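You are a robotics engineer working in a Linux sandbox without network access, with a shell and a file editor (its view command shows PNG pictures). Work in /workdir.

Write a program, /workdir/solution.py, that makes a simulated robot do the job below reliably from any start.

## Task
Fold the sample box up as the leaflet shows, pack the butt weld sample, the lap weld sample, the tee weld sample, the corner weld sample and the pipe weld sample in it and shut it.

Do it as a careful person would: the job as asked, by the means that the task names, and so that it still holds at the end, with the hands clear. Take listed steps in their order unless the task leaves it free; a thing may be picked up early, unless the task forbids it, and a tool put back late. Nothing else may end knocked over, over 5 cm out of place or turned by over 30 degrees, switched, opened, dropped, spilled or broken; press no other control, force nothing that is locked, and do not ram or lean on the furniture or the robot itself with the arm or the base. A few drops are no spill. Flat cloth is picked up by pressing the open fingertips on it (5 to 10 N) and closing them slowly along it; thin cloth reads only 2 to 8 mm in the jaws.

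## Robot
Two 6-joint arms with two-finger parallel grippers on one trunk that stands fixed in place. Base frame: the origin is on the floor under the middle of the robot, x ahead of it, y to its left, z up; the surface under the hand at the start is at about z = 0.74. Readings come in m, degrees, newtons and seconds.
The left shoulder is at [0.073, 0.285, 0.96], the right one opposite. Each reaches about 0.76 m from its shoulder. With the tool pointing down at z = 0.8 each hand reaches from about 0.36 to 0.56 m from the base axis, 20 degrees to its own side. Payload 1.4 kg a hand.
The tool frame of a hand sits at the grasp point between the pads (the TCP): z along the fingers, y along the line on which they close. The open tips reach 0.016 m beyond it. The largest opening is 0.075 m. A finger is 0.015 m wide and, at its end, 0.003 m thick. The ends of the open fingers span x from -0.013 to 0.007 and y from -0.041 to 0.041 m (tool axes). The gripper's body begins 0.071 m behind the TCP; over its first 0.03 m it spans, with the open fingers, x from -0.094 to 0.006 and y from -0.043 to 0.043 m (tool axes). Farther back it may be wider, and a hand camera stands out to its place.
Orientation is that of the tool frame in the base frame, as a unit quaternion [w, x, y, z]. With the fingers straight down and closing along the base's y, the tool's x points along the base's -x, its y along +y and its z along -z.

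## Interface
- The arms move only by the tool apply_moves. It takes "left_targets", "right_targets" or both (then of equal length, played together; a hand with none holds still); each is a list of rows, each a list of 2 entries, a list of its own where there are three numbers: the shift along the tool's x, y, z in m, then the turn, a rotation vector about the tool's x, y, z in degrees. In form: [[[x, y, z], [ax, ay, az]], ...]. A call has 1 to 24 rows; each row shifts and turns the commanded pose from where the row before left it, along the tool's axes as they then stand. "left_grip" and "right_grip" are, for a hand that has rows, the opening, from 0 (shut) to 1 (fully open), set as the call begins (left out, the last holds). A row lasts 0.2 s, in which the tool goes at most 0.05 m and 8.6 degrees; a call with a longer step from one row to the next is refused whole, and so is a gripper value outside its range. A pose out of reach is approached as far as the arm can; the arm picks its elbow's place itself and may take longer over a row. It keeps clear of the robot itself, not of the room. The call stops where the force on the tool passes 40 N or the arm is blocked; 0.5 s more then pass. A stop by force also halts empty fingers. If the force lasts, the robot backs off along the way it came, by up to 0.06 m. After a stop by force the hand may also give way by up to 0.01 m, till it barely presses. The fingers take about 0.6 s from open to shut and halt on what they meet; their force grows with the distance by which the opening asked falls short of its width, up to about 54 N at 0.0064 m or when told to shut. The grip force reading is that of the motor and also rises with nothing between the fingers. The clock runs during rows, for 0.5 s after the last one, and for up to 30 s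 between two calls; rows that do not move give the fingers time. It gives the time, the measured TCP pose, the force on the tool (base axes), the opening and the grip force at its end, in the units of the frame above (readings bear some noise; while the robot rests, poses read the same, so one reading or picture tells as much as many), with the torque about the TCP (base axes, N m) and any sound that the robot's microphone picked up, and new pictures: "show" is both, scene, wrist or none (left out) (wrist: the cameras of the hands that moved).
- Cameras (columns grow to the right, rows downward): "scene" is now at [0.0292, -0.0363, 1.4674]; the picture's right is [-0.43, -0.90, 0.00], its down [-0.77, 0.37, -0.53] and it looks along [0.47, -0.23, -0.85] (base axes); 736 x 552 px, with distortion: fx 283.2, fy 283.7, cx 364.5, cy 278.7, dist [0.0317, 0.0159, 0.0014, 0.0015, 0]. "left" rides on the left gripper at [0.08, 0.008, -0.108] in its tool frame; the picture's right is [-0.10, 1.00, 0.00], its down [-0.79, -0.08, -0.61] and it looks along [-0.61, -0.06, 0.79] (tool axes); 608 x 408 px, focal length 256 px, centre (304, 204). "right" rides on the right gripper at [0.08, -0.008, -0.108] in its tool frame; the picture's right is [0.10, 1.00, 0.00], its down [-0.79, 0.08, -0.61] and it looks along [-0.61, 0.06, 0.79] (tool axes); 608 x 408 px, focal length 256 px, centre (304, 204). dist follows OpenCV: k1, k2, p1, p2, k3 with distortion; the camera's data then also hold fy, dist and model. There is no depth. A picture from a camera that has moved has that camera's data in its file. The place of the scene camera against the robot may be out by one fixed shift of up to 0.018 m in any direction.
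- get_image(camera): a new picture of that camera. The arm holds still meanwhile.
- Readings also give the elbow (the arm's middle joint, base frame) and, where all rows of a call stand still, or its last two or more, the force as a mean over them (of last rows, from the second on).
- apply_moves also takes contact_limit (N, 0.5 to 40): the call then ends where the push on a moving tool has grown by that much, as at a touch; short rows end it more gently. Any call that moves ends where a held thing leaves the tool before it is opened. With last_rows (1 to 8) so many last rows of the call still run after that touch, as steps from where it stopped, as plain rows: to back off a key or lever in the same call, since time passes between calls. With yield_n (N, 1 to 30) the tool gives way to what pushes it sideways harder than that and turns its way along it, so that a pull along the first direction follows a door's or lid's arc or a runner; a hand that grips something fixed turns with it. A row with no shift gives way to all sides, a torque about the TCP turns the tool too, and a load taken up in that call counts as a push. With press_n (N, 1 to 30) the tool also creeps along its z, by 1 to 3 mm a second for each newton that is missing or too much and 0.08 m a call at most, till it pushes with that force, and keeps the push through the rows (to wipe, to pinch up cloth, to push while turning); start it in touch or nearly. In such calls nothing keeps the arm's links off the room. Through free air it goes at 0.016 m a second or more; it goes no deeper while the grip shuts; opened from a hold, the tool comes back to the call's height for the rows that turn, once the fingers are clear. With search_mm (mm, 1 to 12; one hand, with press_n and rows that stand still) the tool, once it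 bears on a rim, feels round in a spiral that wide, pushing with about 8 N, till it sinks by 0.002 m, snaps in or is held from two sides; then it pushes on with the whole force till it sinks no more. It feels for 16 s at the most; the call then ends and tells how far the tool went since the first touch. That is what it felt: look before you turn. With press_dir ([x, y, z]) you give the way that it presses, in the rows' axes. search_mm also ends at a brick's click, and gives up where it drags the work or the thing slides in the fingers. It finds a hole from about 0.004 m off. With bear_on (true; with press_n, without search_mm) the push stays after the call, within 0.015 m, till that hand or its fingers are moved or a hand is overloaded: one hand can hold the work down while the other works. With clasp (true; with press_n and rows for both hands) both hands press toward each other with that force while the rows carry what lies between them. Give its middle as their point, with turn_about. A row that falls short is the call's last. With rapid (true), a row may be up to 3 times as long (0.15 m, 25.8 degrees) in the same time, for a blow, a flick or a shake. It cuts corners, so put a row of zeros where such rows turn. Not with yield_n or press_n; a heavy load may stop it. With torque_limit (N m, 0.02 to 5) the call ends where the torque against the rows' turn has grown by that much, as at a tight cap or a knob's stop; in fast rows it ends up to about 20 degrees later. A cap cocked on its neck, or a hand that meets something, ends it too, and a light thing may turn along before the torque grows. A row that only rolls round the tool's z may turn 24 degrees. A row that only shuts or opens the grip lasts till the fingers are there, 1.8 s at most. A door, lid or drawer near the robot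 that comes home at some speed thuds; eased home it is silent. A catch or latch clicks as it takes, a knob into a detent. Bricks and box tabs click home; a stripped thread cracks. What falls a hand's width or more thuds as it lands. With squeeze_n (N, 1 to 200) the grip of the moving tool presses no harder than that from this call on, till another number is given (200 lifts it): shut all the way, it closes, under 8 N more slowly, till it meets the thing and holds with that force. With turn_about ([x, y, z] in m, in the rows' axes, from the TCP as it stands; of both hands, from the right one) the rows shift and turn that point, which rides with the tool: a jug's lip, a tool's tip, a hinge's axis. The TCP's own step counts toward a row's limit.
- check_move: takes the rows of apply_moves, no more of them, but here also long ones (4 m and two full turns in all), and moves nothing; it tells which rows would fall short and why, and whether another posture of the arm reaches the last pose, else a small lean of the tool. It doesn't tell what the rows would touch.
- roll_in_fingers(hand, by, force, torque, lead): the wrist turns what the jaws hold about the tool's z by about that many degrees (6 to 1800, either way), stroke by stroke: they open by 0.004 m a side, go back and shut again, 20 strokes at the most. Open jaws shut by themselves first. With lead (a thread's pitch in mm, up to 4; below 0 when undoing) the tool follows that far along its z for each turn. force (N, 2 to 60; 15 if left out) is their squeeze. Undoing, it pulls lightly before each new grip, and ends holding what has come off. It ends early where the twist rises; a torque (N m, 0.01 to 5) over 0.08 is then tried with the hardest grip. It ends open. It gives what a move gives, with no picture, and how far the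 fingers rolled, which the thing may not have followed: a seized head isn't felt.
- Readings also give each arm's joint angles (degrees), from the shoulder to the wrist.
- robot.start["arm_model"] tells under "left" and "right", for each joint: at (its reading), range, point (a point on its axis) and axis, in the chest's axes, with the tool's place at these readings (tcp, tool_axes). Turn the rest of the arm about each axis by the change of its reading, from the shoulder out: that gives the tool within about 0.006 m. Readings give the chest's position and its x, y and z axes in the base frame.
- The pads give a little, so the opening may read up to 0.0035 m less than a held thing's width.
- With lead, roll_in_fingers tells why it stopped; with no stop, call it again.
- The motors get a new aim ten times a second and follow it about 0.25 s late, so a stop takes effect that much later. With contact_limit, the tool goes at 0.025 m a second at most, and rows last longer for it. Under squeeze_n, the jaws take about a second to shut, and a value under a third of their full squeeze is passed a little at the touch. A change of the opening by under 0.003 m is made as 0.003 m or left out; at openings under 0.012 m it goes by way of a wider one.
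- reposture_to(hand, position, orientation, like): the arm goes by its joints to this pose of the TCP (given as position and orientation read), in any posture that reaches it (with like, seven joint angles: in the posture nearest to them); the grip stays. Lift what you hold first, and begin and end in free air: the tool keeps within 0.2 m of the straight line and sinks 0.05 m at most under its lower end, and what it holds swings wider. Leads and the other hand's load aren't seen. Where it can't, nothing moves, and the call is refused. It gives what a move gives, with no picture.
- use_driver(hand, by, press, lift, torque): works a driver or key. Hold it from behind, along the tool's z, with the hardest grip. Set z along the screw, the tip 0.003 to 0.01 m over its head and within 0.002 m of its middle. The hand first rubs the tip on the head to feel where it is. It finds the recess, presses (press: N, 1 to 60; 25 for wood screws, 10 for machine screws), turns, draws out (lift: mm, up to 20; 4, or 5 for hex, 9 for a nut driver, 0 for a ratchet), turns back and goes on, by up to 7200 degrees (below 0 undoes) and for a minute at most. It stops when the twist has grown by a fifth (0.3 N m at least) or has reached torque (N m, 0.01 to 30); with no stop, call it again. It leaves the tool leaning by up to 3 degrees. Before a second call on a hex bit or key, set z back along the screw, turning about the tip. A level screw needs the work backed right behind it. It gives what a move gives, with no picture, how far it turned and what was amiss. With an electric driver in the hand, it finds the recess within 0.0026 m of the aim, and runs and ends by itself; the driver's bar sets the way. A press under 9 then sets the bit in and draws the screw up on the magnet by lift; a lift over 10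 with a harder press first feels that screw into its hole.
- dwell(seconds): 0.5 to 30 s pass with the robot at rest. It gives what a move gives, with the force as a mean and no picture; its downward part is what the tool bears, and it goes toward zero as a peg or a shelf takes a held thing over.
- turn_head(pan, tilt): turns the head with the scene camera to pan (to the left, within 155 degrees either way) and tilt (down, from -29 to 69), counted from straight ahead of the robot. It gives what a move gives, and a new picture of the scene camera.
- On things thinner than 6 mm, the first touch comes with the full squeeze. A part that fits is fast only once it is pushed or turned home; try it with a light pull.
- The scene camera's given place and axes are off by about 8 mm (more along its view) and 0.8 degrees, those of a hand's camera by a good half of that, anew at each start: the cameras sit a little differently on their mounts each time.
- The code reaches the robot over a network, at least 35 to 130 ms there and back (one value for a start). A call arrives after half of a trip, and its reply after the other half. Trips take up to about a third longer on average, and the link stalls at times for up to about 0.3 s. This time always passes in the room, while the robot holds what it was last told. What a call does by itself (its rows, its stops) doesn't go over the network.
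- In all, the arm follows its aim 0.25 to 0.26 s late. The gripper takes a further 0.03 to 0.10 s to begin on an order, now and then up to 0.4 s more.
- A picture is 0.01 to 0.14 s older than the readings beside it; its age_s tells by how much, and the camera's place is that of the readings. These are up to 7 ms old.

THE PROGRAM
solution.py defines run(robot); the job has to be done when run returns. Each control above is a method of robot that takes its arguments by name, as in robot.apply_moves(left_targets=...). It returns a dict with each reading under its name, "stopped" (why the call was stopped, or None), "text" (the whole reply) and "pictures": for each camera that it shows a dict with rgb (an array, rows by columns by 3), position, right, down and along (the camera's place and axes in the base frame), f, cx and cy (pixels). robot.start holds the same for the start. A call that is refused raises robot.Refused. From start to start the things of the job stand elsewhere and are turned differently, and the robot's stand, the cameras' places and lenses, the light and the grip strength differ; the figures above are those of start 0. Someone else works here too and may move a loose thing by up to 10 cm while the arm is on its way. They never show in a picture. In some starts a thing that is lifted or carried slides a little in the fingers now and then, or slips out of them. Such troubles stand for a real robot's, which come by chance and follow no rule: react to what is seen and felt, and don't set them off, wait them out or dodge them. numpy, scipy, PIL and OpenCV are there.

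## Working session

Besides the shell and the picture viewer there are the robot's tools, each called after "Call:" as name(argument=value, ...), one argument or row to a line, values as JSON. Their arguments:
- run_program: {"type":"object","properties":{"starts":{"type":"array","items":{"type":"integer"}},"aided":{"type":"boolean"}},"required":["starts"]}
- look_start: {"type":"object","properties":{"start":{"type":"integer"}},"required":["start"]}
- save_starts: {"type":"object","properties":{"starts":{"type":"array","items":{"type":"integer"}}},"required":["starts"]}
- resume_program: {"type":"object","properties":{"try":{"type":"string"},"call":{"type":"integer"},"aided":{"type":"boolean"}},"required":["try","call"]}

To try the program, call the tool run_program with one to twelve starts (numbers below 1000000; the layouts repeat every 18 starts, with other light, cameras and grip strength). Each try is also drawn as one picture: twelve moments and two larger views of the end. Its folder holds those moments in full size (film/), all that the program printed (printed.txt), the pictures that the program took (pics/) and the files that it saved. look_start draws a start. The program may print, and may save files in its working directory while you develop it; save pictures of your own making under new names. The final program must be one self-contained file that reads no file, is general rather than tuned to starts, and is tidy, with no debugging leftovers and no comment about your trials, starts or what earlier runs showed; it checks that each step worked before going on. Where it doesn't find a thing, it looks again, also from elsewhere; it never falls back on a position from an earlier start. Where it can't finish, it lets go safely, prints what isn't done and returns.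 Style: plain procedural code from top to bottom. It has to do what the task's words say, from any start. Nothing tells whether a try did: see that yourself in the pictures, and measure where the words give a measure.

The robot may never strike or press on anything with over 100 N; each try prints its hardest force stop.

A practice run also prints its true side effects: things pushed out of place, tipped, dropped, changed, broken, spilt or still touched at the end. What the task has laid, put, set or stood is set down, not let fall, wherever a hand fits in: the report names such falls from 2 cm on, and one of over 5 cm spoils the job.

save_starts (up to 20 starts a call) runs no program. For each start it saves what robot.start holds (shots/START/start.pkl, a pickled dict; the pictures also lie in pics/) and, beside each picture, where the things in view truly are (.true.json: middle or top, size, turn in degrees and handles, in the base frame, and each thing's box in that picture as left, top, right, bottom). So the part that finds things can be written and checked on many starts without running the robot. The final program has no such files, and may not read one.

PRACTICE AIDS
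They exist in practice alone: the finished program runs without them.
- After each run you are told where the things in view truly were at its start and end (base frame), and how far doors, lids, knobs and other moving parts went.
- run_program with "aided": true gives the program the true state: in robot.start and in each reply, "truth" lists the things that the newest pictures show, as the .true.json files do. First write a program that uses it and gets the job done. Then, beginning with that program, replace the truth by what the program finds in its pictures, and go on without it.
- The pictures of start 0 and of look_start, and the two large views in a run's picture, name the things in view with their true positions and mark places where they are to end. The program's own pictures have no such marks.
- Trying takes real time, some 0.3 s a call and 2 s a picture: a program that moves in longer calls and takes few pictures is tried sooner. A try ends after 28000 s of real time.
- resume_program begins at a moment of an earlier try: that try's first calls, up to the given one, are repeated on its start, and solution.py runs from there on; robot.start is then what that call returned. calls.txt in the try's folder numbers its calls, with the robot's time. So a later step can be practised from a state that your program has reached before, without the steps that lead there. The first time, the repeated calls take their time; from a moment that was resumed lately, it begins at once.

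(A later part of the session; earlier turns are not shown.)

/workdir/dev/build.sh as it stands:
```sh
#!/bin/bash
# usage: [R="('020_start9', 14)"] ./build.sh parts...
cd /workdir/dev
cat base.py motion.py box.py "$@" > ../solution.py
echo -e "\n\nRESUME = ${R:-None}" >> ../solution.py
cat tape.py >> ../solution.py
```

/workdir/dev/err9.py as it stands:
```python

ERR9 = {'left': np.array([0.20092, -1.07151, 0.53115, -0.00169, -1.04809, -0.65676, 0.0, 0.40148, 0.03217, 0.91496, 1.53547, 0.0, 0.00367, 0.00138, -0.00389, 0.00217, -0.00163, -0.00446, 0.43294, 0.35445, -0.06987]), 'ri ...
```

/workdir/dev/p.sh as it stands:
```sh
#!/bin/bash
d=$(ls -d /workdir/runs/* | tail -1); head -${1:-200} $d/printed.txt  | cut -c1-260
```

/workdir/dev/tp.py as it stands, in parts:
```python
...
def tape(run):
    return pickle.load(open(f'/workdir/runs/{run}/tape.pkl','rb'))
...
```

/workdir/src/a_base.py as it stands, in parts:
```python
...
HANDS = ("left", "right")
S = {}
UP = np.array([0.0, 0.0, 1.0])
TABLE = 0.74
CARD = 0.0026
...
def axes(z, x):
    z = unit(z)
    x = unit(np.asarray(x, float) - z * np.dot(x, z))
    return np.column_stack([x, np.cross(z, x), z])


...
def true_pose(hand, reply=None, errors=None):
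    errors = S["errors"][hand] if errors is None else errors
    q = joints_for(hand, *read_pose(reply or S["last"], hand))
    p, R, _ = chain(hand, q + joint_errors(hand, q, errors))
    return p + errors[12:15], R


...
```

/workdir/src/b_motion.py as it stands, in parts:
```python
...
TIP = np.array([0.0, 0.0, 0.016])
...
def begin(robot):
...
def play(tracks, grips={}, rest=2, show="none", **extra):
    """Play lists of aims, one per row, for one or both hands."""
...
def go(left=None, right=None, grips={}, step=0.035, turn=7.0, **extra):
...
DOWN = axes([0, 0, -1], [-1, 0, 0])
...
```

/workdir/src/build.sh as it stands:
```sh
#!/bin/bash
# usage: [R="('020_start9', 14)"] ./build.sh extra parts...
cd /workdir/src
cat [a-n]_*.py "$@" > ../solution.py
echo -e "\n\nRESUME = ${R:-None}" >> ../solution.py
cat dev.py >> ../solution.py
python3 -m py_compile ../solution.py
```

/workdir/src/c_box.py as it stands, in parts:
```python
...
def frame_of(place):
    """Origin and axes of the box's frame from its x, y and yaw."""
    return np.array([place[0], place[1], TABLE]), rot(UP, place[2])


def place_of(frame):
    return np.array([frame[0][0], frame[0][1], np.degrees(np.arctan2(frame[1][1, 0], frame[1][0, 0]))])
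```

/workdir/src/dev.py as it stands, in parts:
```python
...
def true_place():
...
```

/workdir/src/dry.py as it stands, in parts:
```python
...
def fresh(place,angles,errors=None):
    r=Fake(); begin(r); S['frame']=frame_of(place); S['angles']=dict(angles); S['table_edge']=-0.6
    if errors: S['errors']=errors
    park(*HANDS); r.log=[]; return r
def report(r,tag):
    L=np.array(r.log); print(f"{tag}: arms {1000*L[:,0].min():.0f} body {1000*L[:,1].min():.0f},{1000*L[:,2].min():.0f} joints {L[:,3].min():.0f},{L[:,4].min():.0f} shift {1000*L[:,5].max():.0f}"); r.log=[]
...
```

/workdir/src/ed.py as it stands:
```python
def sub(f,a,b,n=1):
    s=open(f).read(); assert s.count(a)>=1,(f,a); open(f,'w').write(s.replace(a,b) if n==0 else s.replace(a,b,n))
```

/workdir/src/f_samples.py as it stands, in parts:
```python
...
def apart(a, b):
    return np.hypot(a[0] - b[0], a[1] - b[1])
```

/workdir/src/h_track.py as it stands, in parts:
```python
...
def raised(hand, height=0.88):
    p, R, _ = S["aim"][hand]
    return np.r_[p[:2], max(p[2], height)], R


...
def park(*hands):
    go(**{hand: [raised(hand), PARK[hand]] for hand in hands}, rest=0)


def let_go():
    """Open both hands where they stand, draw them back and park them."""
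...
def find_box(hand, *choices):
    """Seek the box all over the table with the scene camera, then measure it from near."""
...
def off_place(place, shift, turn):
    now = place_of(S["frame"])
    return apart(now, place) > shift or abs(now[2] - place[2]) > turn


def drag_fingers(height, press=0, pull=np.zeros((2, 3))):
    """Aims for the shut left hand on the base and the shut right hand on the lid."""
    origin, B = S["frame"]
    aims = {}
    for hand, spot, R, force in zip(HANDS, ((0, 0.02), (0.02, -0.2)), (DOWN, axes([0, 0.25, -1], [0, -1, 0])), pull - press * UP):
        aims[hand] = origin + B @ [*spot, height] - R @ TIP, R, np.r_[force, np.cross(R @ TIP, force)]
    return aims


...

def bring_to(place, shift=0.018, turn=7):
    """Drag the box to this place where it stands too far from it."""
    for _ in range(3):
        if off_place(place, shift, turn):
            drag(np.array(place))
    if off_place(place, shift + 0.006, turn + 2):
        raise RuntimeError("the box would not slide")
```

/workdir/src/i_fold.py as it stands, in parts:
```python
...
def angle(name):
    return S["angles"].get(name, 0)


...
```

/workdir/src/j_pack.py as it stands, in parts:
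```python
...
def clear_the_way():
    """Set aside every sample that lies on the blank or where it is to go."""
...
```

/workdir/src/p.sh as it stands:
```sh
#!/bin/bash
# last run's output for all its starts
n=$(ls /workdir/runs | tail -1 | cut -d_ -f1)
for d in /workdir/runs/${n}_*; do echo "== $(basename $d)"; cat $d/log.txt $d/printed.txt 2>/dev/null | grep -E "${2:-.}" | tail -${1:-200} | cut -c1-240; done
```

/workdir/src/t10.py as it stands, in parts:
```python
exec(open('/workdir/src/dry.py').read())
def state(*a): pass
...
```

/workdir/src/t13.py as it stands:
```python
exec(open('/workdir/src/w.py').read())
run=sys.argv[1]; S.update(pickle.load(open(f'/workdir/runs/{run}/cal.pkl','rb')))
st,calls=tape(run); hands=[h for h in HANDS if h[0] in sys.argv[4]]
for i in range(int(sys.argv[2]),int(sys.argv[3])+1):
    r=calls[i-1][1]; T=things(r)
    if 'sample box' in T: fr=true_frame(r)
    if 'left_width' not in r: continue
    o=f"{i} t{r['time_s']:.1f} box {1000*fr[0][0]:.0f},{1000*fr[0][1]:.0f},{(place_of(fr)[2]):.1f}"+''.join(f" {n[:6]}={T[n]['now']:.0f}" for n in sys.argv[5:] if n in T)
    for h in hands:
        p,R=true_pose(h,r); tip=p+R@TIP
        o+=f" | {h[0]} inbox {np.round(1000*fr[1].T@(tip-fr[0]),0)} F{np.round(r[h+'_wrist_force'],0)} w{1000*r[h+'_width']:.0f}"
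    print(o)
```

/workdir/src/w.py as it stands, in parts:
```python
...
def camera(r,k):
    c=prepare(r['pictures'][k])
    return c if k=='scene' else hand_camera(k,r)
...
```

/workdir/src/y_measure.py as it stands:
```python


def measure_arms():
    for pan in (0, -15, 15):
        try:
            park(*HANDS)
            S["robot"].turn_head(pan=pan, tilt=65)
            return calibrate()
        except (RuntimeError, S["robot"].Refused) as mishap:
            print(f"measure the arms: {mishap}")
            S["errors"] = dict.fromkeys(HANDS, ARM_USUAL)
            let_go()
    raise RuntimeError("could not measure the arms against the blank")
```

```bash
cd /workdir/src; for s in 10 3 8; do echo == $s; python3 - <<E
import re
t=open('/workdir/runs/059_start$s/log.txt').read().replace('\n      l',' ')
for l in t.split('\n')[2:48]:
    l=re.sub(r' t=\d+| w=.*| rot=\[[^\]]*\]','',l); l=re.sub(r' +',' ',l); print(l[:130])
E
done
```

```text
== 10
[down] #39 box=(318,-27,-6.8) err=(-2,0,0.2) tip=[ -2.5 -11.7 3.6] aim=[ -0. -10. 3.] F=[-1.3 -1.1 8.2]
[ felt] #40 box=(313,124,0.4) err=(-0,20,4.4) tip=[ 0. -10. 6.3] aim=[-8. 6. 3.] F=[ 0.4 -4.1 6.3]
[l ok 80/0.45] #40 box=(310,108,-4.2) err=(-3,4,-0.2)
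[ felt] #41 box=(310,156,4.3) err=(1,24,7.3) tip=[ -0. -10. 6.] aim=[-8. 7. 3.] F=[ 1.4 -3.3 6.7]
[l ok 94/0.51] #41 box=(307,136,-3.2) err=(-2,4,-0.2)
[ felt] #42 box=(310,161,7.4) err=(1,25,10.4) tip=[ -0. -10. 6.2] aim=[-10. 7. 3.] F=[ 1.6 -2.8 6.6]
[l BAD -1/-0.01] #42 box=(310,161,7.4) err=(1,25,10.4)
[ felt] #43 box=(305,156,0.7) err=(-4,20,3.7) tip=[ 0. -10. 3.8] aim=[-12. -10. 3.] F=[0.3 2.3 7.4]
[l ok 66/0.38] #43 box=(300,136,-2.8) err=(-9,0,0.2)
[ felt] #44 box=(306,158,2.0) err=(-3,22,5.0) tip=[ -0. -10. 3.4] aim=[-8. -8. 3.] F=[-0.5 1. 7.1]
[l ok 73/0.41] #44 box=(305,138,-3.0) err=(-4,2,0.0)
[l ok 216/0.59] #47 box=(305,138,-3.0) err=(-4,2,-0.0)
RESULT 6 (-1, 0, 0) [0.305 0.14 0. ] [ 0.004 -0.004 -3. ]
[down] #50 box=(305,138,-3.0) err=(-4,2,-0.0) tip=[-2. -8.9 3. ] aim=[ -0. -10. 3.] F=[-0.1 0.6 12.8]
[ felt] #51 box=(309,156,-11.2) err=(-7,8,-7.2) tip=[ 0. -10. 5.5] aim=[13. 7. 3.] F=[-3.6 -5.2 12.7]
[l ok 115/0.52] #51 box=(315,150,-3.7) err=(-1,2,0.3)
[ felt] #52 box=(317,176,-19.3) err=(-8,12,-14.3) tip=[ 0. -10. 5.7] aim=[13. 9. 3.] F=[-1.5 -5.7 12.8]
[l BAD 20/0.09] #52 box=(317,176,-19.3) err=(-8,12,-14.3)
[ felt] #53 box=(321,175,-12.5) err=(-5,11,-7.5) tip=[ -0. -10. 4.9] aim=[20. 3. 3.] F=[-3.9 -3.7 12. ]
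[l ok 121/0.58] #53 box=(325,167,-5.0) err=(-1,3,0.0)
[ felt] #54 box=(321,180,-19.0) err=(-7,12,-13.0) tip=[ -0. -10. 5.7] aim=[19. 5. 3.] F=[-0.6 -4.3 11.5]
[l BAD 53/0.24] #54 box=(321,180,-19.0) err=(-7,12,-13.0)
[ felt] #55 box=(323,178,-12.7) err=(-5,10,-6.7) tip=[ 0. -10. 3.8] aim=[24. -5. 3.] F=[-2.9 -1.7 10.9]
[l ok 114/0.57] #55 box=(327,169,-5.4) err=(-1,1,0.6)
[l ok 249/0.64] #58 box=(324,170,-5.5) err=(-4,2,0.5)
RESULT 10 (-1, 0, 0) [ 0.325 0.17 -12. ] [ 0.003 -0.002 6. ]
[down] #61 box=(324,170,-5.5) err=(-4,2,0.5) tip=[ -2.3 -11.4 3.6] aim=[ 0. -10. 3.] F=[ 1.4 -2.2 7.4]
[ felt] #62 box=(310,147,-0.2) err=(-11,-3,3.8) tip=[ 0. -10. 5.4] aim=[ -5. -17. 3.] F=[3.4 2.2 6.5]
[l ok 64/0.40] #62 box=(317,149,-4.5) err=(-4,-1,-0.5)
[ felt] #63 box=(301,138,4.8) err=(-14,-3,8.8) tip=[ -0. -10. 5.4] aim=[ -8. -16. 3.] F=[2. 1.4 4.5]
[l ok 66/0.39] #63 box=(309,140,-3.3) err=(-6,-1,0.7)
[ felt] #64 box=(298,137,7.6) err=(-17,-4,11.6) tip=[ 0. -10. 5.3] aim=[ -9. -15. 3.] F=[1.3 2.3 7. ]
[l BAD 22/0.13] #64 box=(298,137,7.6) err=(-17,-4,11.6)
[ felt] #65 box=(303,137,1.0) err=(-12,-4,5.0) tip=[ -0. -10. 4.8] aim=[ -7. -14. 3.] F=[0.1 1.1 6.1]
[l ok 63/0.38] #65 box=(309,140,-3.7) err=(-6,-1,0.3)
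[ felt] #66 box=(301,137,4.1) err=(-14,-3,8.1) tip=[ -0. -10. 4.8] aim=[ -9. -13. 3.] F=[1.9 0.4 6. ]
[l ok 69/0.40] #66 box=(309,140,-3.2) err=(-6,-0,0.8)
[l ok 222/0.60] #69 box=(311,142,-3.6) err=(-3,2,0.4)
RESULT 4 (-1, 0, 0) [0.305 0.14 0. ] [ 0.009 0. -4. ]
[down] #72 box=(311,142,-3.6) err=(-3,2,0.4) tip=[ -5.4 -11.6 4. ] aim=[ 0. -10. 3.] F=[-1.1 -0.7 12.3]
[ felt] #73 box=(319,157,-12.4) err=(-5,9,-8.4) tip=[ -0. -10. 4.5] aim=[3. 4. 3.] F=[-1.5 -3.5 9.6]
[l ok 118/0.56] #73 box=(321,149,-4.2) err=(-3,1,-0.2)
[ felt] #74 box=(324,173,-19.2) err=(-4,11,-14.2) tip=[ -0. -10. 4.2] aim=[-1. 8. 3.] F=[ 0.5 -4.6 10.3]
[l BAD 5/0.02] #74 box=(324,173,-19.2) err=(-4,11,-14.2)
[ felt] #75 box=(324,171,-13.7) err=(-5,8,-8.7) tip=[ 0. -10. 4.5] aim=[2. 8. 3.] F=[-3.2 -4.1 10.1]
[l ok 133/0.61] #75 box=(326,165,-5.1) err=(-3,2,-0.1)
== 3
 pick #40 pipe(424,-126,0,y0,q0.83)~15 {'tilt': 20.0, 'width': 0.0327, 'short': 0.0, 'heading': 30.0}
 down #45 [ 0.423 -0.252 0.75 ] 10 20
[down] #49 box=(330,125,-2.1) err=(-13,-3,-0.1) tip=[ -4.4 -11.5 4.1] aim=[ 0. -10. 3.] F=[ 0.7 -1.4 11.9]
[ felt] #50 box=(324,126,-0.0) err=(-19,-2,2.0) tip=[ -0. -10. 6.5] aim=[-19. 4. 3.] F=[ 2.6 -3.8 7.5]
[l ok 91/0.48] #50 box=(331,125,-1.5) err=(-12,-3,0.5)
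[ felt] #51 box=(305,142,1.7) err=(-22,0,1.7) tip=[ -0. -10. 6.5] aim=[-25. 3. 3.] F=[ 3.8 -2.7 6.1]
[l ok 92/0.45] #51 box=(315,139,-0.4) err=(-12,-3,-0.4)
[ felt] #52 box=(295,146,1.7) err=(-25,-0,1.7) tip=[ 0. -10. 6.2] aim=[-26. 2. 3.] F=[ 3.5 -2.5 6.7]
[l ok 92/0.42] #52 box=(306,138,-0.0) err=(-14,-8,-0.0)
[l ok 312/0.79] #55 box=(306,143,0.0) err=(-12,-4,0.0)
RESULT 6 (-1, 0, 0) [0.305 0.14 0. ] [0.013 0.007 0. ]
[down] #58 box=(306,143,0.0) err=(-12,-4,0.0) tip=[-3.7 -6.5 3.7] aim=[ -0. -10. 3.] F=[-0.8 -0.3 14.6]
[ felt] #59 box=(305,158,-11.0) err=(-18,3,-11.0) tip=[ -0. -10. 6.3] aim=[18. 5. 3.] F=[-4.3 -5. 11.1]
[l BAD 33/0.16] #59 box=(305,158,-11.0) err=(-18,3,-11.0)
[ felt] #60 box=(317,172,-11.6) err=(-16,5,-10.6) tip=[ 0. -10. 6.1] aim=[26. 5. 3.] F=[-4. -5.3 12.3]
[l BAD 12/0.07] #60 box=(317,172,-11.6) err=(-16,5,-10.6)
[ felt] #61 box=(318,173,-12.1) err=(-15,6,-11.1) tip=[ -0. -10. 6.3] aim=[33. 4. 3.] F=[-4.2 -3.8 11.3]
[l ok 137/0.67] #61 box=(325,164,-1.1) err=(-8,-3,-0.1)
[ felt] #62 box=(316,178,-22.8) err=(-19,9,-21.8) tip=[ -0. -10. 7.5] aim=[31. 12. 3.] F=[-0.1 -5.6 12.7]
[l BAD 5/0.03] #62 box=(316,178,-22.8) err=(-19,9,-21.8)
[ felt] #63 box=(324,177,-12.3) err=(-14,6,-11.3) tip=[ 0. -10. 5.7] aim=[37. -1. 3.] F=[-4.3 -4.5 10.9]
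[l BAD 15/0.09] #63 box=(324,177,-12.3) err=(-14,6,-11.3)
[l ok 294/0.83] #66 box=(325,166,-1.3) err=(-13,-5,-0.3)
RESULT 10 (-1, 0, 0) [ 0.325 0.17 -12. ] [ 0.013 0.001 11. ]
[down] #69 box=(325,166,-1.3) err=(-13,-5,-0.3) tip=[-0.8 -7.4 4.2] aim=[ 0. -10. 3.] F=[-0.2 0.9 7.1]
[ felt] #70 box=(315,147,0.1) err=(-14,-6,1.1) tip=[ -0. -10. 6.] aim=[-10. -17. 3.] F=[2.9 1.7 7.5]
[l ok 81/0.48] #70 box=(316,146,-0.4) err=(-13,-7,0.6)
[ felt] #71 box=(307,138,0.8) err=(-16,-6,0.8) tip=[ -0. -10. 5.9] aim=[-13. -14. 3.] F=[3. 1.5 4.4]
[l ok 70/0.39] #71 box=(313,134,-0.5) err=(-10,-10,-0.5)
[ felt] #72 box=(305,139,1.7) err=(-18,-5,1.7) tip=[ -0. -10. 5.1] aim=[-19. -8. 3.] F=[ 3.5 -1.2 4.9]
[l ok 79/0.45] #72 box=(308,138,-0.5) err=(-15,-6,-0.5)
[ felt] #73 box=(305,140,1.7) err=(-18,-4,1.7) tip=[ 0. -10. 5.3] aim=[-21. -6. 3.] F=[ 2.4 -1.2 4.5]
[l ok 74/0.41] #73 box=(308,138,-0.5) err=(-15,-6,-0.5)
[ felt] #74 box=(304,140,2.0) err=(-18,-4,2.0) tip=[ -0. -10. 5.6] aim=[-23. -5. 3.] F=[ 3.4 -0.9 6.1]
[l ok 78/0.42] #74 box=(308,136,0.1) err=(-14,-8,0.1)
[l ok 321/0.80] #77 box=(310,140,-0.4) err=(-11,-4,-0.4)
RESULT 4 (-1, 0, 0) [0.305 0.14 0. ] [0.016 0.004 0. ]
[down] #80 box=(310,140,-0.4) err=(-11,-4,-0.4) tip=[ -4.3 -10.9 4. ] aim=[ 0. -10. 3.] F=[-1.7 -1.1 13.2]
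[ felt] #81 box=(318,156,-12.5) err=(-13,4,-11.5) tip=[ 0. -10. 4.7] aim=[3. 5. 3.] F=[-3. -2.5 9.9]
[l ok 159/0.71] #81 box=(319,148,-1.0) err=(-12,-4,0.0)
[ felt] #82 box=(325,173,-22.4) err=(-11,4,-19.4) tip=[ 0. -10. 4.6] aim=[-1. 10. 3.] F=[ 1.9 -5.6 10.7]
[l BAD 2/0.01] #82 box=(325,173,-22.4) err=(-11,4,-19.4)
[ felt] #83 box=(325,172,-14.0) err=(-14,1,-11.0) tip=[ 0. -10. 4.1] aim=[2. 8. 3.] F=[-3.2 -4.3 11.1]
[l ok 159/0.70] #83 box=(326,168,-3.3) err=(-13,-3,-0.3)
[ felt] #84 box=(326,172,-21.0) err=(-13,-3,-17.0) tip=[ -0. -10. 4.9] aim=[-3. 10. 3.] F=[ 1.7 -4.8 9.9]
[l BAD -5/-0.02] #84 box=(326,172,-21.0) err=(-13,-3,-17.0)
== 8
[down] #39 box=(290,112,28.3) err=(-11,-1,0.3) tip=[-4.2 -6.4 3.2] aim=[ -0. -10. 3.] F=[0.8 0.2 8.8]
[ felt] #40 box=(291,137,0.4) err=(-17,9,-25.6) tip=[ -0. -10. 3.6] aim=[14. -7. 3.] F=[-2. -1.5 6.6]
[l BAD -13/-0.08] #40 box=(291,137,0.4) err=(-17,9,-25.6)
[ felt] #41 box=(299,143,0.3) err=(-16,10,-24.7) tip=[ 0. -10. 3.5] aim=[ 20. -10. 3.] F=[-4. -1.1 5.9]
[l BAD -13/-0.08] #41 box=(299,143,0.3) err=(-16,10,-24.7)
[ felt] #42 box=(301,143,-1.2) err=(-14,10,-26.2) tip=[ 0. -10. 3.5] aim=[ 25. -13. 3.] F=[-3.7 -1.1 6.4]
[l BAD -16/-0.10] #42 box=(301,143,-1.2) err=(-14,10,-26.2)
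[ felt] #43 box=(301,143,-0.8) err=(-14,10,-25.8) tip=[ 0. -10. 4.1] aim=[ 29. -16. 3.] F=[-3.8 0.3 6.3]
[l BAD -23/-0.11] #43 box=(301,143,-0.8) err=(-14,10,-25.8)
[ felt] #44 box=(302,143,-0.1) err=(-14,10,-25.1) tip=[ -0. -10. 4.5] aim=[ 32. -19. 3.] F=[-3.9 1.7 7.6]
[l BAD -11/-0.06] #44 box=(302,143,-0.1) err=(-14,10,-25.1)
[l BAD -24/-0.06] #47 box=(302,143,-0.1) err=(-14,10,-25.1)
[l BAD -44/-0.10] #48 box=(302,143,-0.1) err=(-14,10,-25.1)
[l BAD -38/-0.09] #49 box=(302,143,-0.1) err=(-14,10,-25.1)
mishap the box is not where it was
[l ok 353/0.85] #59 box=(307,133,24.6) err=(-9,0,-0.4)
[down] #62 box=(307,133,24.6) err=(-9,0,-0.4) tip=[-3.1 -5.6 2.2] aim=[ -0. -10. 3.] F=[ 0.1 0.2 14.3]
[ felt] #63 box=(305,162,-11.0) err=(-18,12,-34.0) tip=[ 0. -10. 3.9] aim=[18. 2. 3.] F=[-2.5 -4.6 11.7]
[l BAD -18/-0.10] #63 box=(305,162,-11.0) err=(-18,12,-34.0)
[ felt] #64 box=(315,173,-12.2) err=(-17,13,-34.2) tip=[ -0. -10. 4.] aim=[28. 2. 3.] F=[-2.8 -3.9 10.8]
[l BAD -13/-0.07] #64 box=(315,173,-12.2) err=(-17,13,-34.2)
[ felt] #65 box=(317,174,-12.2) err=(-16,13,-34.2) tip=[ -0. -10. 4.2] aim=[36. -1. 3.] F=[-4.3 -2.8 10.3]
[l BAD -11/-0.07] #65 box=(317,174,-12.2) err=(-16,13,-34.2)
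[ felt] #66 box=(319,174,-11.7) err=(-15,13,-33.7) tip=[ 0. -10. 3.7] aim=[43. -4. 3.] F=[-4.2 -2.8 9.8]
[l BAD -8/-0.05] #66 box=(319,174,-11.7) err=(-15,13,-33.7)
[ felt] #67 box=(320,174,-11.8) err=(-15,12,-33.8) tip=[ -0. -10. 3.6] aim=[49. -6. 3.] F=[-5. -1.8 9.6]
[l BAD -8/-0.05] #67 box=(320,174,-11.8) err=(-15,12,-33.8)
[l BAD -43/-0.11] #70 box=(320,174,-11.8) err=(-15,12,-33.8)
[l BAD -53/-0.12] #71 box=(320,174,-11.8) err=(-15,12,-33.8)
[l BAD -49/-0.11] #72 box=(320,174,-11.8) err=(-15,12,-33.8)
mishap the box is not where it was
[l ok 360/0.86] #82 box=(326,161,21.3) err=(-9,-1,-0.7)
[down] #85 box=(326,161,21.3) err=(-9,-1,-0.7) tip=[-2.5 -7.1 3. ] aim=[ 0. -10. 3.] F=[-0.5 0.6 7.7]
[ felt] #86 box=(319,141,0.6) err=(2,-2,-21.4) tip=[ -0. -10. 4.5] aim=[-14. -11. 3.] F=[3. 1.3 4.3]
[l BAD -1/-0.01] #86 box=(319,141,0.6) err=(2,-2,-21.4)
[ felt] #87 box=(310,138,0.1) err=(-0,-2,-21.9) tip=[ 0. -10. 4.3] aim=[-18. -8. 3.] F=[3.5 0.4 5.3]
[l BAD -1/-0.01] #87 box=(310,138,0.1) err=(-0,-2,-21.9)
[ felt] #88 box=(306,138,-0.4) err=(-1,-2,-22.4) tip=[ -0. -10. 4.3] aim=[-19. -6. 3.] F=[4.5 0.1 6.6]
[l BAD -2/-0.01] #88 box=(306,138,-0.4) err=(-1,-2,-22.4)
[l BAD -18/-0.05] #91 box=(306,138,-0.4) err=(-0,-2,-22.4)
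[l BAD -28/-0.07] #92 box=(306,138,-0.4) err=(-0,-2,-22.4)
[l BAD -32/-0.07] #93 box=(306,138,-0.4) err=(-0,-2,-22.4)
mishap the box is not where it was
[l ok 346/0.83] #103 box=(298,140,21.7) err=(-8,-0,-0.3)
[down] #106 box=(298,140,21.7) err=(-8,-0,-0.3) tip=[-3.2 -7.8 2.7] aim=[ 0. -10. 3.] F=[ 0.4 -0.9 10.8]
[ felt] #107 box=(306,168,-11.6) err=(-2,28,-33.6) tip=[ -0. -10. 5.7] aim=[18. -4. 3.] F=[-3.1 -3.3 12.1]
```

```bash
cd /workdir/src; python3 - <<'E'
from ed import sub
s=open('h_track.py').read()
i=s.index('def drag_fingers'); j=s.index('def bring_to')
new='''def pressing(hand, spot, height, press=0, pull=np.zeros(3)):
    """An aim for a shut hand whose tips bear on the card at a spot of the table."""
    R, force = DOWN if hand == "left" else axes([0, 0.25, -1], [0, -1, 0]), pull - press * UP
    return np.r_[spot[:2], TABLE + height] - R @ TIP, R, np.r_[force, np.cross(R @ TIP, force)]


def drag(place):
    """Press a shut hand on each end of the card and slide it to this place, watching it with the scene camera."""
    ends, press = {"left": (0, 0.15 if angle("front wall") < 5 else 0.02, 0), "right": (0.01, -0.235, 0)}, PRESS
    spots = {hand: S["frame"][0] + S["frame"][1] @ ends[hand] for hand in HANDS}
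    go(**{hand: [raised(hand), pressing(hand, spots[hand], 0.14), pressing(hand, spots[hand], 0.015)] for hand in HANDS}, grips=dict.fromkeys(HANDS, 0), squeeze_n=20, rest=0)
    go(**{hand: pressing(hand, spots[hand], CARD - 0.002) for hand in HANDS}, step=0.004, rest=0)
    for _ in range(5):
        start, tracks = place_of(S["frame"]), {}
        frames = [frame_of(p) for p in np.linspace(start, place, int(max(apart(start, place) / 0.008, abs(start[2] - place[2]) / 1.5)) + 4)]
        for hand in HANDS:
            way = np.array([origin + B @ ends[hand] for origin, B in frames])
            way -= way[0]
            pull = 0.5 * press * way[-1] / max(np.linalg.norm(way[-1]), 0.006)
            tracks[hand] = [pressing(hand, spots[hand] + step, CARD, press, pull * min(k / 2, 1)) for k, step in enumerate(way)]
            spots[hand] = spots[hand] + way[-1]
        play(tracks)
        seen = box_in_scene(scene_camera(), 0.2)
        S["frame"] = frame_of(place if seen is None else place_of(seen))
        state("scene " + str(seen is not None), HANDS)
        if not off_place(place, 0.005, 2):
            break
    go(**{hand: (true_pose(hand)[0] + 0.002 * UP, S["aim"][hand][1]) for hand in HANDS}, rest=1)
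    go(**{hand: raised(hand) for hand in HANDS}, rest=0)
    park("right")
    overlook("left")


'''
open('h_track.py','w').write(s[:i]+new+s[j:])
E
cat > x5.py <<'E'


def run(robot):
    global PRESS
    begin(robot)
    measure_arms()
    clear_the_way()
    for PRESS, place in ((4, (0.305, 0.14, 0)), (2.5, (0.32, 0.17, -14)), (6, (0.305, 0.14, 0))):
        try:
            drag(np.array(place))
            print("RESULT", PRESS, place, np.round(true_place() - place, 4))
        except RuntimeError as e:
            print("mishap", e)
            let_go()
            find_box("left")
E
cat > t14.py <<'E'
exec(open('/workdir/src/dry.py').read())
def overlook(*a): pass
def state(*a): pass
def scene_camera(): pass
def box_in_scene(*a): return None
PRESS=4
for p in [(.34,-.038,-25),(.29,.193,-10),(.278,.084,-15),(.333,.149,-20),(.303,.183,12),(.301,.113,28),(.32,-.027,-7),(.357,.145,15),(.338,.202,-13),(.29,-0.03,-28),(.28,.2,28)]:
    r=fresh(p,{}); drag(np.array([0.305,0.14,0])); report(r,p)
E
python3 t14.py; ./build.sh y_measure.py x5.py
```

```text
(0.34, -0.038, -25): arms 251 body 47,44 joints 17,18 shift 0
(0.29, 0.193, -10): arms 257 body 50,53 joints 19,18 shift 0
(0.278, 0.084, -15): arms 255 body 51,21 joints 19,18 shift 6
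(0.333, 0.149, -20): arms 253 body 38,56 joints 19,18 shift 0
(0.303, 0.183, 12): arms 251 body 18,103 joints 19,18 shift 0
(0.301, 0.113, 28): arms 216 body 10,98 joints 19,18 shift 35
(0.32, -0.027, -7): arms 258 body 51,94 joints 19,18 shift 0
(0.357, 0.145, 15): arms 245 body 38,98 joints 19,18 shift 0
(0.338, 0.202, -13): arms 253 body 42,88 joints 19,18 shift 0
(0.29, -0.03, -28): arms 237 body 50,15 joints 19,13 shift 44
(0.28, 0.2, 28): arms 214 body 10,102 joints 19,18 shift 56
```

```bash
cd /workdir/src; python3 - <<'E'
from ed import sub
sub('h_track.py','''DOWN if hand == "left" else axes([0, 0.25, -1], [0, -1, 0]), pull''','''axes(-UP, [0, 1, 0]) if hand == "left" else axes([0, 0.25, -1], [0, -1, 0]), pull''')
E
python3 t14.py; ./build.sh y_measure.py x5.py
```

```text
(0.34, -0.038, -25): arms 194 body 97,44 joints 19,18 shift 0
(0.29, 0.193, -10): arms 205 body 104,53 joints 19,18 shift 0
(0.278, 0.084, -15): arms 200 body 101,21 joints 19,18 shift 6
(0.333, 0.149, -20): arms 199 body 87,56 joints 19,18 shift 0
(0.303, 0.183, 12): arms 204 body 65,103 joints 19,18 shift 0
(0.301, 0.113, 28): arms 178 body 28,98 joints 19,18 shift 1
(0.32, -0.027, -7): arms 198 body 101,94 joints 19,18 shift 0
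(0.357, 0.145, 15): arms 200 body 87,98 joints 19,18 shift 0
(0.338, 0.202, -13): arms 207 body 93,88 joints 19,18 shift 0
(0.29, -0.03, -28): arms 182 body 99,15 joints 19,13 shift 44
(0.28, 0.2, 28): arms 184 body 15,102 joints 13,18 shift 23
```

Call:
run_program(
  starts=[8,0,6],
  aided=true,
)

```text
start 8: the program ran to its end; ended at 182 s after 66 calls; force stops 0; side effects: none; picture: runs/060_start8/film.png
truly, at the start (base frame, m): sample box middle [0.301, 0.113, 0.741], turned -152.0 degrees; butt weld sample middle [0.45, -0.379, 0.758], turned -58.0 degrees; sample box inside top [0.302, 0.111, 0.743], turned -152.0 degrees; lap weld sample middle [0.655, -0.415, 0.748], turned -59.0 degrees; tee weld sample middle [0.448, -0.254, 0.752], turned 132.0 degrees; corner weld sample middle [0.642, -0.244, 0.752], turned 157.0 degrees; pipe weld sample middle [0.539, -0.442, 0.762], turned -16.0 degrees; sample box back wall middle [0.348, 0.024, 0.742], turned to 0.4 degrees (shut 90.0, open 0.0); sample box right back ear middle [0.244, -0.031, 0.742], turned to 0.0 degrees (shut 90.0, open 0.0); sample box right side middle [0.197, 0.057, 0.741], turned to 0.0 degrees (shut 90.0, open 0.0); sample box lid middle [0.393, -0.06, 0.743], turned to 0.3 degrees (shut 90.0, open 0.0); sample box right lid wing middle [0.3, -0.114, 0.743], turned to -0.0 degrees (shut 90.0, open 0.0); sample box front wall middle [0.253, 0.202, 0.742], turned to 0.0 degrees (shut 90.0, open 0.0); sample box lid flap middle [0.436, -0.14, 0.744], turned to -0.0 degrees (shut 90.0, open 0.0); sample box left back ear middle [0.452, 0.08, 0.741], turned to -0.0 degrees (shut 90.0, open 0.0); sample box left side middle [0.405, 0.169, 0.741], turned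 to -0.0 degrees (shut 90.0, open 0.0)
truly, at the end (base frame, m): sample box middle [0.314, 0.141, 0.742], turned 179.0 degrees; butt weld sample middle [0.45, -0.379, 0.758], turned -58.0 degrees; sample box inside top [0.314, 0.139, 0.743], turned 179.0 degrees; lap weld sample middle [0.655, -0.415, 0.748], turned -59.0 degrees; tee weld sample middle [0.448, -0.254, 0.752], turned 132.0 degrees; corner weld sample middle [0.642, -0.244, 0.752], turned 157.0 degrees; pipe weld sample middle [0.539, -0.442, 0.762], turned -16.0 degrees; sample box front wall middle [0.315, 0.241, 0.742], turned to 0.0 degrees (shut 90.0, open 0.0); sample box wall top middle [0.316, 0.271, 0.742], turned to -0.1 degrees (shut 90.0, open 0.0); sample box inner wall middle [0.316, 0.301, 0.742], turned to 0.1 degrees (shut 90.0, open 0.0); sample box right front ear middle [0.197, 0.242, 0.742], turned to 0.2 degrees (shut 90.0, open 0.0); sample box right side middle [0.196, 0.142, 0.742], turned to 0.5 degrees (shut 90.0, open 0.0); sample box left front ear middle [0.433, 0.239, 0.742], turned to 0.0 degrees (shut 90.0, open 0.0); sample box left side middle [0.432, 0.139, 0.742], turned to 0.1 degrees (shut 90.0, open 0.0); sample box back wall middle [0.313, 0.04, 0.741], turned to 0.0 degrees (shut 90.0, open 0.0); locking pin middle [0.488, 0.125, 0.769], turned 0.0 degrees
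truly, parts that move: sample box back wall turns from 90 (shut) to 0 (open) degrees: 0.4 at the start, 0 to 0.4 on the way, 0 at the end; sample box right back ear turns from 90 (shut) to 0 (open) degrees: 0 at the start, 0 to 0.1 on the way, 0.1 at the end; sample box right side turns from 90 (shut) to 0 (open) degrees: 0 at the start, 0 to 0.6 on the way, 0.5 at the end; sample box lid turns from 90 (shut) to 0 (open) degrees: 0.3 at the start, 0 to 0.4 on the way, -0 at the end; sample box right lid wing turns from 90 (shut) to 0 (open) degrees: -0 at the start, -0 to 0.5 on the way, 0.5 at the end; sample box front wall turns from 90 (shut) to 0 (open) degrees: 0 at the start, 0 to 0 on the way, 0 at the end; sample box lid flap turns from 90 (shut) to 0 (open) degrees: -0 at the start, -0 to 0.3 on the way, 0.2 at the end; sample box left back ear turns from 90 (shut) to 0 (open) degrees: -0 at the start, -0 to -0 on the way, 0 at the end
RESULT 6 (0.305, 0.14, 0) [ 0.009  0.001 -1.   ]

start 0: the program ran to its end; ended at 205 s after 82 calls; force stops 1, the hardest at 40 N; side effects: none; picture: runs/060_start0/film.png
truly, at the start (base frame, m): sample box middle [0.34, -0.038, 0.741], turned 155.0 degrees; butt weld sample middle [0.723, -0.484, 0.748], turned -42.0 degrees; sample box inside top [0.34, -0.04, 0.743], turned 155.0 degrees; lap weld sample middle [0.331, -0.57, 0.748], turned -30.0 degrees; tee weld sample middle [0.303, -0.447, 0.752], turned -143.0 degrees; corner weld sample middle [0.612, -0.419, 0.752], turned 144.0 degrees; pipe weld sample middle [0.527, -0.523, 0.762], turned -166.0 degrees; sample box right side middle [0.234, 0.012, 0.741], turned to -0.0 degrees (shut 90.0, open 0.0); sample box right back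 ear middle [0.191, -0.078, 0.741], turned to 0.0 degrees (shut 90.0, open 0.0); sample box back wall middle [0.297, -0.129, 0.741], turned to -0.0 degrees (shut 90.0, open 0.0); sample box right front ear middle [0.276, 0.102, 0.741], turned to -0.0 degrees (shut 90.0, open 0.0); sample box front wall middle [0.383, 0.053, 0.741], turned to -0.0 degrees (shut 90.0, open 0.0); sample box wall top middle [0.396, 0.08, 0.741], turned to -0.0 degrees (shut 90.0, open 0.0); sample box inner wall middle [0.409, 0.106, 0.741], turned to -0.0 degrees (shut 90.0, open 0.0); sample box left side middle [0.447, -0.089, 0.741], turned to -0.0 degrees (shut 90.0, open 0.0); sample box right lid wing middle [0.158, -0.173, 0.741], turned to 0.0 degrees (shut 90.0, open 0.0)
truly, at the end (base frame, m): sample box middle [0.308, 0.14, 0.742], turned -180.0 degrees; butt weld sample middle [0.723, -0.484, 0.748], turned -42.0 degrees; sample box inside top [0.308, 0.139, 0.743], turned -180.0 degrees; lap weld sample middle [0.331, -0.57, 0.748], turned -30.0 degrees; tee weld sample middle [0.303, -0.447, 0.752], turned -143.0 degrees; corner weld sample middle [0.612, -0.419, 0.752], turned 144.0 degrees; pipe weld sample middle [0.527, -0.523, 0.762], turned -166.0 degrees; sample box front wall middle [0.308, 0.241, 0.742], turned to 0.0 degrees (shut 90.0, open 0.0); sample box wall top middle [0.308, 0.271, 0.742], turned to -0.1 degrees (shut 90.0, open 0.0); sample box inner wall middle [0.308, 0.3, 0.742], turned to 0.1 degrees (shut 90.0, open 0.0); sample box left front ear middle [0.426, 0.241, 0.742], turned to 0.1 degrees (shut 90.0, open 0.0); sample box left side middle [0.427, 0.141, 0.742], turned to 0.1 degrees (shut 90.0, open 0.0); sample box right front ear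 middle [0.19, 0.24, 0.742], turned to 0.1 degrees (shut 90.0, open 0.0); sample box right side middle [0.19, 0.14, 0.742], turned to 0.1 degrees (shut 90.0, open 0.0); sample box back wall middle [0.309, 0.04, 0.742], turned to -0.0 degrees (shut 90.0, open 0.0); sample box left back ear middle [0.427, 0.041, 0.742], turned to 0.1 degrees (shut 90.0, open 0.0)
truly, parts that move: sample box right side turns from 90 (shut) to 0 (open) degrees: -0 at the start, -0 to 0.1 on the way, 0.1 at the end; sample box right back ear turns from 90 (shut) to 0 (open) degrees: 0 at the start, 0 to 0 on the way, 0 at the end; sample box back wall turns from 90 (shut) to 0 (open) degrees: -0 at the start, -0.1 to -0 on the way, -0 at the end; sample box right front ear turns from 90 (shut) to 0 (open) degrees: -0 at the start, -0 to 0.1 on the way, 0.1 at the end; sample box front wall turns from 90 (shut) to 0 (open) degrees: -0 at the start, -0 to -0 on the way, 0 at the end; sample box wall top turns from 90 (shut) to 0 (open) degrees: -0 at the start, -0.1 to -0 on the way, -0.1 at the end; sample box inner wall turns from 90 (shut) to 0 (open) degrees: -0 at the start, -0 to 0.1 on the way, 0.1 at the end; sample box left side turns from 90 (shut) to 0 (open) degrees: -0 at the start, -0 to 0.1 on the way, 0.1 at the end
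RESULT 6 (0.305, 0.14, 0) [0.003 0.    0.   ]

start 6: the program ran to its end; ended at 205 s after 80 calls; force stops 0; side effects: none; picture: runs/060_start6/film.png
truly, at the start (base frame, m): sample box middle [0.333, 0.149, 0.741], turned 160.0 degrees; butt weld sample middle [0.408, -0.192, 0.754], turned 49.0 degrees; sample box inside top [0.332, 0.148, 0.743], turned 160.0 degrees; lap weld sample middle [0.408, -0.362, 0.758], turned -121.0 degrees; tee weld sample middle [0.516, -0.228, 0.762], turned 60.0 degrees; corner weld sample middle [0.63, -0.178, 0.752], turned 131.0 degrees; pipe weld sample middle [0.658, -0.327, 0.752], turned -47.0 degrees; sample box back wall middle [0.298, 0.055, 0.741], turned to -0.0 degrees (shut 90.0, open 0.0); sample box lid middle [0.265, -0.034, 0.741], turned to 0.0 degrees (shut 90.0, open 0.0); sample box right back ear middle [0.188, 0.097, 0.741], turned to 0.0 degrees (shut 90.0, open 0.0); sample box right lid wing middle [0.163, 0.0, 0.741], turned to 0.0 degrees (shut 90.0, open 0.0); sample box left back ear middle [0.409, 0.014, 0.741], turned to 0.0 degrees (shut 90.0, open 0.0); sample box left lid wing middle [0.364, -0.075, 0.741], turned to 0.0 degrees (shut 90.0, open 0.0); sample box lid flap middle [0.233, -0.12, 0.741], turned to 0.0 degrees (shut 90.0, open 0.0); sample box right side middle [0.222, 0.191, 0.741], turned to -0.0 degrees (shut 90.0, open 0.0); sample box left side middle [0.444, 0.108, 0.741], turned to -0.0 degrees (shut 90.0, open 0.0)
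truly, at the end (base frame, m): sample box middle [0.307, 0.138, 0.742], turned 179.0 degrees; butt weld sample middle [0.366, -0.247, 0.748], turned 98.0 degrees; sample box inside top [0.307, 0.136, 0.743], turned 179.0 degrees; lap weld sample middle [0.408, -0.362, 0.758], turned -121.0 degrees; tee weld sample middle [0.516, -0.228, 0.762], turned 60.0 degrees; corner weld sample middle [0.63, -0.178, 0.752], turned 131.0 degrees; pipe weld sample middle [0.658, -0.327, 0.752], turned -47.0 degrees; sample box front wall middle [0.31, 0.239, 0.742], turned to 0.0 degrees (shut 90.0, open 0.0); sample box wall top middle [0.31, 0.268, 0.742], turned to -0.1 degrees (shut 90.0, open 0.0); sample box inner wall middle [0.311, 0.298, 0.742], turned to 0.1 degrees (shut 90.0, open 0.0); sample box right side middle [0.189, 0.14, 0.742], turned to 0.1 degrees (shut 90.0, open 0.0); sample box right front ear middle [0.192, 0.24, 0.742], turned to 0.0 degrees (shut 90.0, open 0.0); sample box left side middle [0.426, 0.135, 0.742], turned to 0.1 degrees (shut 90.0, open 0.0); sample box left front ear middle [0.428, 0.235, 0.742], turned to 0.0 degrees (shut 90.0, open 0.0); sample box back wall middle [0.305, 0.037, 0.741], turned to 0.0 degrees (shut 90.0, open 0.0); locking pin middle [0.488, 0.225, 0.769], turned 0.0 degrees
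truly, parts that move: sample box back wall turns from 90 (shut) to 0 (open) degrees: -0 at the start, -0 to -0 on the way, 0 at the end; sample box lid turns from 90 (shut) to 0 (open) degrees: 0 at the start, 0 to 0 on the way, 0 at the end; sample box right back ear turns from 90 (shut) to 0 (open) degrees: 0 at the start, 0 to 0 on the way, 0 at the end; sample box right lid wing turns from 90 (shut) to 0 (open) degrees: 0 at the start, 0 to 0.2 on the way, 0.2 at the end; sample box left back ear turns from 90 (shut) to 0 (open) degrees: 0 at the start, 0 to 0 on the way, 0 at the end; sample box left lid wing turns from 90 (shut) to 0 (open) degrees: 0 at the start, 0 to 0.4 on the way, 0.4 at the end; sample box lid flap turns from 90 (shut) to 0 (open) degrees: 0 at the start, 0 to 0.1 on the way, 0.1 at the end; sample box right side turns from 90 (shut) to 0 (open) degrees: -0 at the start, -0 to 0.1 on the way, 0.1 at the end
RESULT 6 (0.305, 0.14, 0) [ 0.002 -0.002 -1.   ]
```

```bash
cd /workdir/src; ./p.sh 60 '^\[|RESULT|mishap|!!' | cut -c1-150
```

```text
== 060_start0
[cal] #30 t=97 box=(337,-37,-25.4) err=(-3,1,-0.4)
[scene True] #41 t=130 box=(340,104,-11.4) err=(-2,1,-0.2)
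!! 42 stopped in row 11 (left hand): the force on the tool passed its limit at 40 N (the readings are from after the stop); the commanded pose is now 
[scene True] #44 t=135 box=(336,141,-6.8) err=(-2,1,-0.0)
[scene True] #46 t=138 box=(336,141,-6.9) err=(-2,1,-0.1)
[scene True] #48 t=141 box=(336,141,-7.0) err=(-2,1,-0.1)
[scene True] #50 t=144 box=(336,141,-6.9) err=(-2,1,-0.1)
[l ok 308/0.88] #54 t=154 box=(332,142,-7.2) err=(-6,2,-0.2)
RESULT 4 (0.305, 0.14, 0) [ 0.033  0.    -7.   ]
[scene True] #58 t=162 box=(328,153,-11.8) err=(-2,1,0.0)
[scene True] #60 t=165 box=(324,158,-13.9) err=(-2,1,-0.3)
[scene True] #62 t=168 box=(322,161,-15.3) err=(-2,1,-0.2)
[scene True] #64 t=170 box=(322,162,-15.0) err=(-2,2,0.1)
[scene True] #66 t=173 box=(322,162,-15.4) err=(-2,1,-0.4)
[l ok 285/0.82] #70 t=182 box=(317,162,-15.7) err=(-6,1,-0.7)
RESULT 2.5 (0.32, 0.17, -14) [ 0.003 -0.009 -1.   ]
[scene True] #74 t=192 box=(317,146,-6.3) err=(-2,1,-0.2)
[scene True] #76 t=195 box=(309,143,-0.4) err=(-2,2,-0.2)
[scene True] #78 t=197 box=(307,142,0.1) err=(-1,2,-0.1)
[l ok 253/0.78] #82 t=205 box=(303,142,-0.1) err=(-5,2,-0.1)
RESULT 6 (0.305, 0.14, 0) [0.003 0.    0.   ]
RESULT 6 (0.305, 0.14, 0) [0.003 0.    0.   ]
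== 060_start6
[cal] #30 t=98 box=(335,153,-20.2) err=(2,4,-0.2)
[scene True] #50 t=147 box=(318,146,-7.1) err=(1,4,-0.0)
[scene True] #52 t=150 box=(311,142,-2.0) err=(0,4,0.2)
[scene True] #54 t=152 box=(310,142,-1.5) err=(1,4,0.3)
[scene True] #56 t=155 box=(308,141,-1.1) err=(1,4,0.1)
[l ok 346/0.91] #60 t=163 box=(308,142,-1.2) err=(1,5,-0.2)
RESULT 4 (0.305, 0.14, 0) [ 0.002 -0.003 -1.   ]
[scene True] #64 t=173 box=(319,163,-8.7) err=(1,4,0.2)
[scene True] #66 t=176 box=(322,170,-12.6) err=(1,4,0.2)
[l ok 355/0.93] #70 t=184 box=(322,171,-12.5) err=(1,4,0.5)
RESULT 2.5 (0.32, 0.17, -14) [ 0.001 -0.003  1.   ]
[scene True] #74 t=194 box=(313,148,-4.6) err=(1,3,0.2)
[scene True] #76 t=197 box=(309,142,-1.3) err=(1,4,0.0)
[l ok 343/0.90] #80 t=205 box=(308,142,-1.3) err=(1,4,-0.3)
RESULT 6 (0.305, 0.14, 0) [ 0.002 -0.002 -1.   ]
RESULT 6 (0.305, 0.14, 0) [ 0.002 -0.002 -1.   ]
== 060_start8
[cal] #30 t=96 box=(291,113,28.2) err=(-10,-0,0.2)
[scene True] #40 t=128 box=(310,135,9.5) err=(-9,0,-0.0) Fwing=0/3
[scene True] #42 t=132 box=(308,141,1.3) err=(-10,0,0.2) Fwing=0/3
[l ok 356/0.94] #46 t=140 box=(308,142,1.3) err=(-9,1,-0.7)
RESULT 4 (0.305, 0.14, 0) [0.012 0.001 2.   ]
[scene True] #50 t=150 box=(321,166,-9.5) err=(-9,0,-0.2)
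[scene True] #52 t=153 box=(322,171,-13.2) err=(-10,1,0.0)
[l ok 353/0.93] #56 t=161 box=(322,171,-13.2) err=(-9,0,-0.2)
RESULT 2.5 (0.32, 0.17, -14) [0.011 0.001 1.   ]
[scene True] #60 t=171 box=(306,146,-2.6) err=(-9,0,-0.0)
[scene True] #62 t=173 box=(305,141,-0.4) err=(-10,0,-0.0)
[l ok 351/0.92] #66 t=182 box=(305,141,-0.8) err=(-9,0,0.2)
RESULT 6 (0.305, 0.14, 0) [ 0.009  0.001 -1.   ]
RESULT 6 (0.305, 0.14, 0) [ 0.009  0.001 -1.   ]
```

```bash
cd /workdir/src; python3 t13.py 060_start0 37 51 lr | grep -v "^4[1468] \|^50 " ; grep -A2 "#41\|#44\|#46" ../runs/060_start0/log.txt | grep tip | cut -c1-140; python3 - <<'E'
exec(open('/workdir/src/w.py').read())
st,c=tape('060_start0'); print(c[41][1]['stopped']); print(c[41][1]['text'][:600])
E
```

```text
37 t122.0 box 340,-38,-25.0 | l inbox [ -8. 150.  12.] F[ 0. -0.  1.] w12 | r inbox [  -5. -242.   12.] F[ 1. -1.  1.] w12
38 t123.4 box 340,-38,-25.0 | l inbox [ -3. 149.   4.] F[-0. -0.  4.] w0 | r inbox [   0. -238.    5.] F[-2. -1. 20.] w0
39 t128.8 box 341,86,-12.9 | l inbox [-66. 178.   4.] F[ 1. -2.  6.] w0 | r inbox [   4. -229.    5.] F[-3. -6. 14.] w0
40 t130.1 box 342,103,-11.1 | l inbox [-71. 179.   5.] F[ 1. -3.  4.] w0 | r inbox [   4. -227.    5.] F[-3. -4. 12.] w0
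42 t133.4 box 338,138,-6.8 | l inbox [-111.  173.    1.] F[-1. -0.  0.] w0 | r inbox [   6. -227.    6.] F[-0.  1.  3.] w0
43 t134.6 box 338,140,-6.8 | l inbox [-123.  176.    1.] F[ 2. -3.  3.] w0 | r inbox [   5. -225.    6.] F[-1. -6.  9.] w0
45 t137.7 box 338,140,-6.8 | l inbox [-139.  171.    1.] F[ 2.  1. -0.] w0 | r inbox [   5. -226.    6.] F[ 2. -3. 10.] w0
47 t140.8 box 338,140,-6.8 | l inbox [-150.  169.    7.] F[ 1.  0. -1.] w0 | r inbox [   5. -226.    6.] F[ 1. -4. 10.] w0
49 t143.9 box 338,140,-6.8 | l inbox [-139.  158.   37.] F[ 1. -0. -1.] w0 | r inbox [   4. -226.    6.] F[ 3. -2. 10.] w0
51 t146.0 box 338,140,-7.0 | l inbox [-143.  160.   36.] F[-0.  0. -1.] w0 | r inbox [   6. -228.    7.] F[1. 0. 0.] w0
      l tip=[-69.9 177.7   4.7] aim=[-71. 175.   3.] rot=[ 0.8 -0.6 -0.1] F=[ 1.8 -2.9  4.3] w=0.0 m=35
      r tip=[   6.9 -228.2    5.5] aim=[  15. -200.    3.] rot=[-6.6  1.6 -1.2] F=[-1.7 -4.7 11.6] w=0.0 m=51
      l tip=[-120.8  175.1    1.4] aim=[-117.  175.    3.] rot=[0.2 0.7 0.2] F=[ 2.1 -2.7  2.9] w=0.0 m=18
      r tip=[   7.8 -225.9    5.7] aim=[  15. -202.    3.] rot=[-4.6  0.9 -1. ] F=[-0.2 -6.1  9.3] w=0.0 m=59
      l tip=[-137.6  170.4    1.1] aim=[-166.  170.    3.] rot=[-0.6  0.9  0.5] F=[ 2.   1.7 -0.2] w=0.0 m=7
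      r tip=[   7.2 -226.5    6.2] aim=[  12. -204.    3.] rot=[-4.1  0.7 -1. ] F=[ 2.4 -2.7 10. ] w=0.0 m=59
stopped in row 11 (left hand): the force on the tool passed its limit at 40 N (the readings are from after the stop); the commanded pose is now the measured one
time_s: 133.4
left_position: [0.2495, 0.322, 0.7538]
left_orientation: [-0.006, 0.706, 0.708, -0.024]
left_wrist_force: [-0.8, -0.4, 0.4]
left_torque: [0.01, -0.01, -0.02]
left_width: 0.0
left_finger_force: 0.1
left_joint angles: [5.2, 13.3, 0.0, 152.2, 16.8, 88.4, -84.7]
left_elbow: [0.1399, 0.2932, 1.2171]
right_position: [0.318, -0.0868, 0.7607]
right_orientation: [0.05, -0.7, 0.709, 0.067]
right_wrist_force: [-0.5, 0.8, 2.8]
right_torque: [-0.01, 0.01, 0.0]
right_width: 0.0
right_finger_force: 41.6
right_joint angles: [41.1, 32.5, 0.0, 115.8, 26.4, 81.9, -47.9]
right_elbow: [0.182, -0.1939
```

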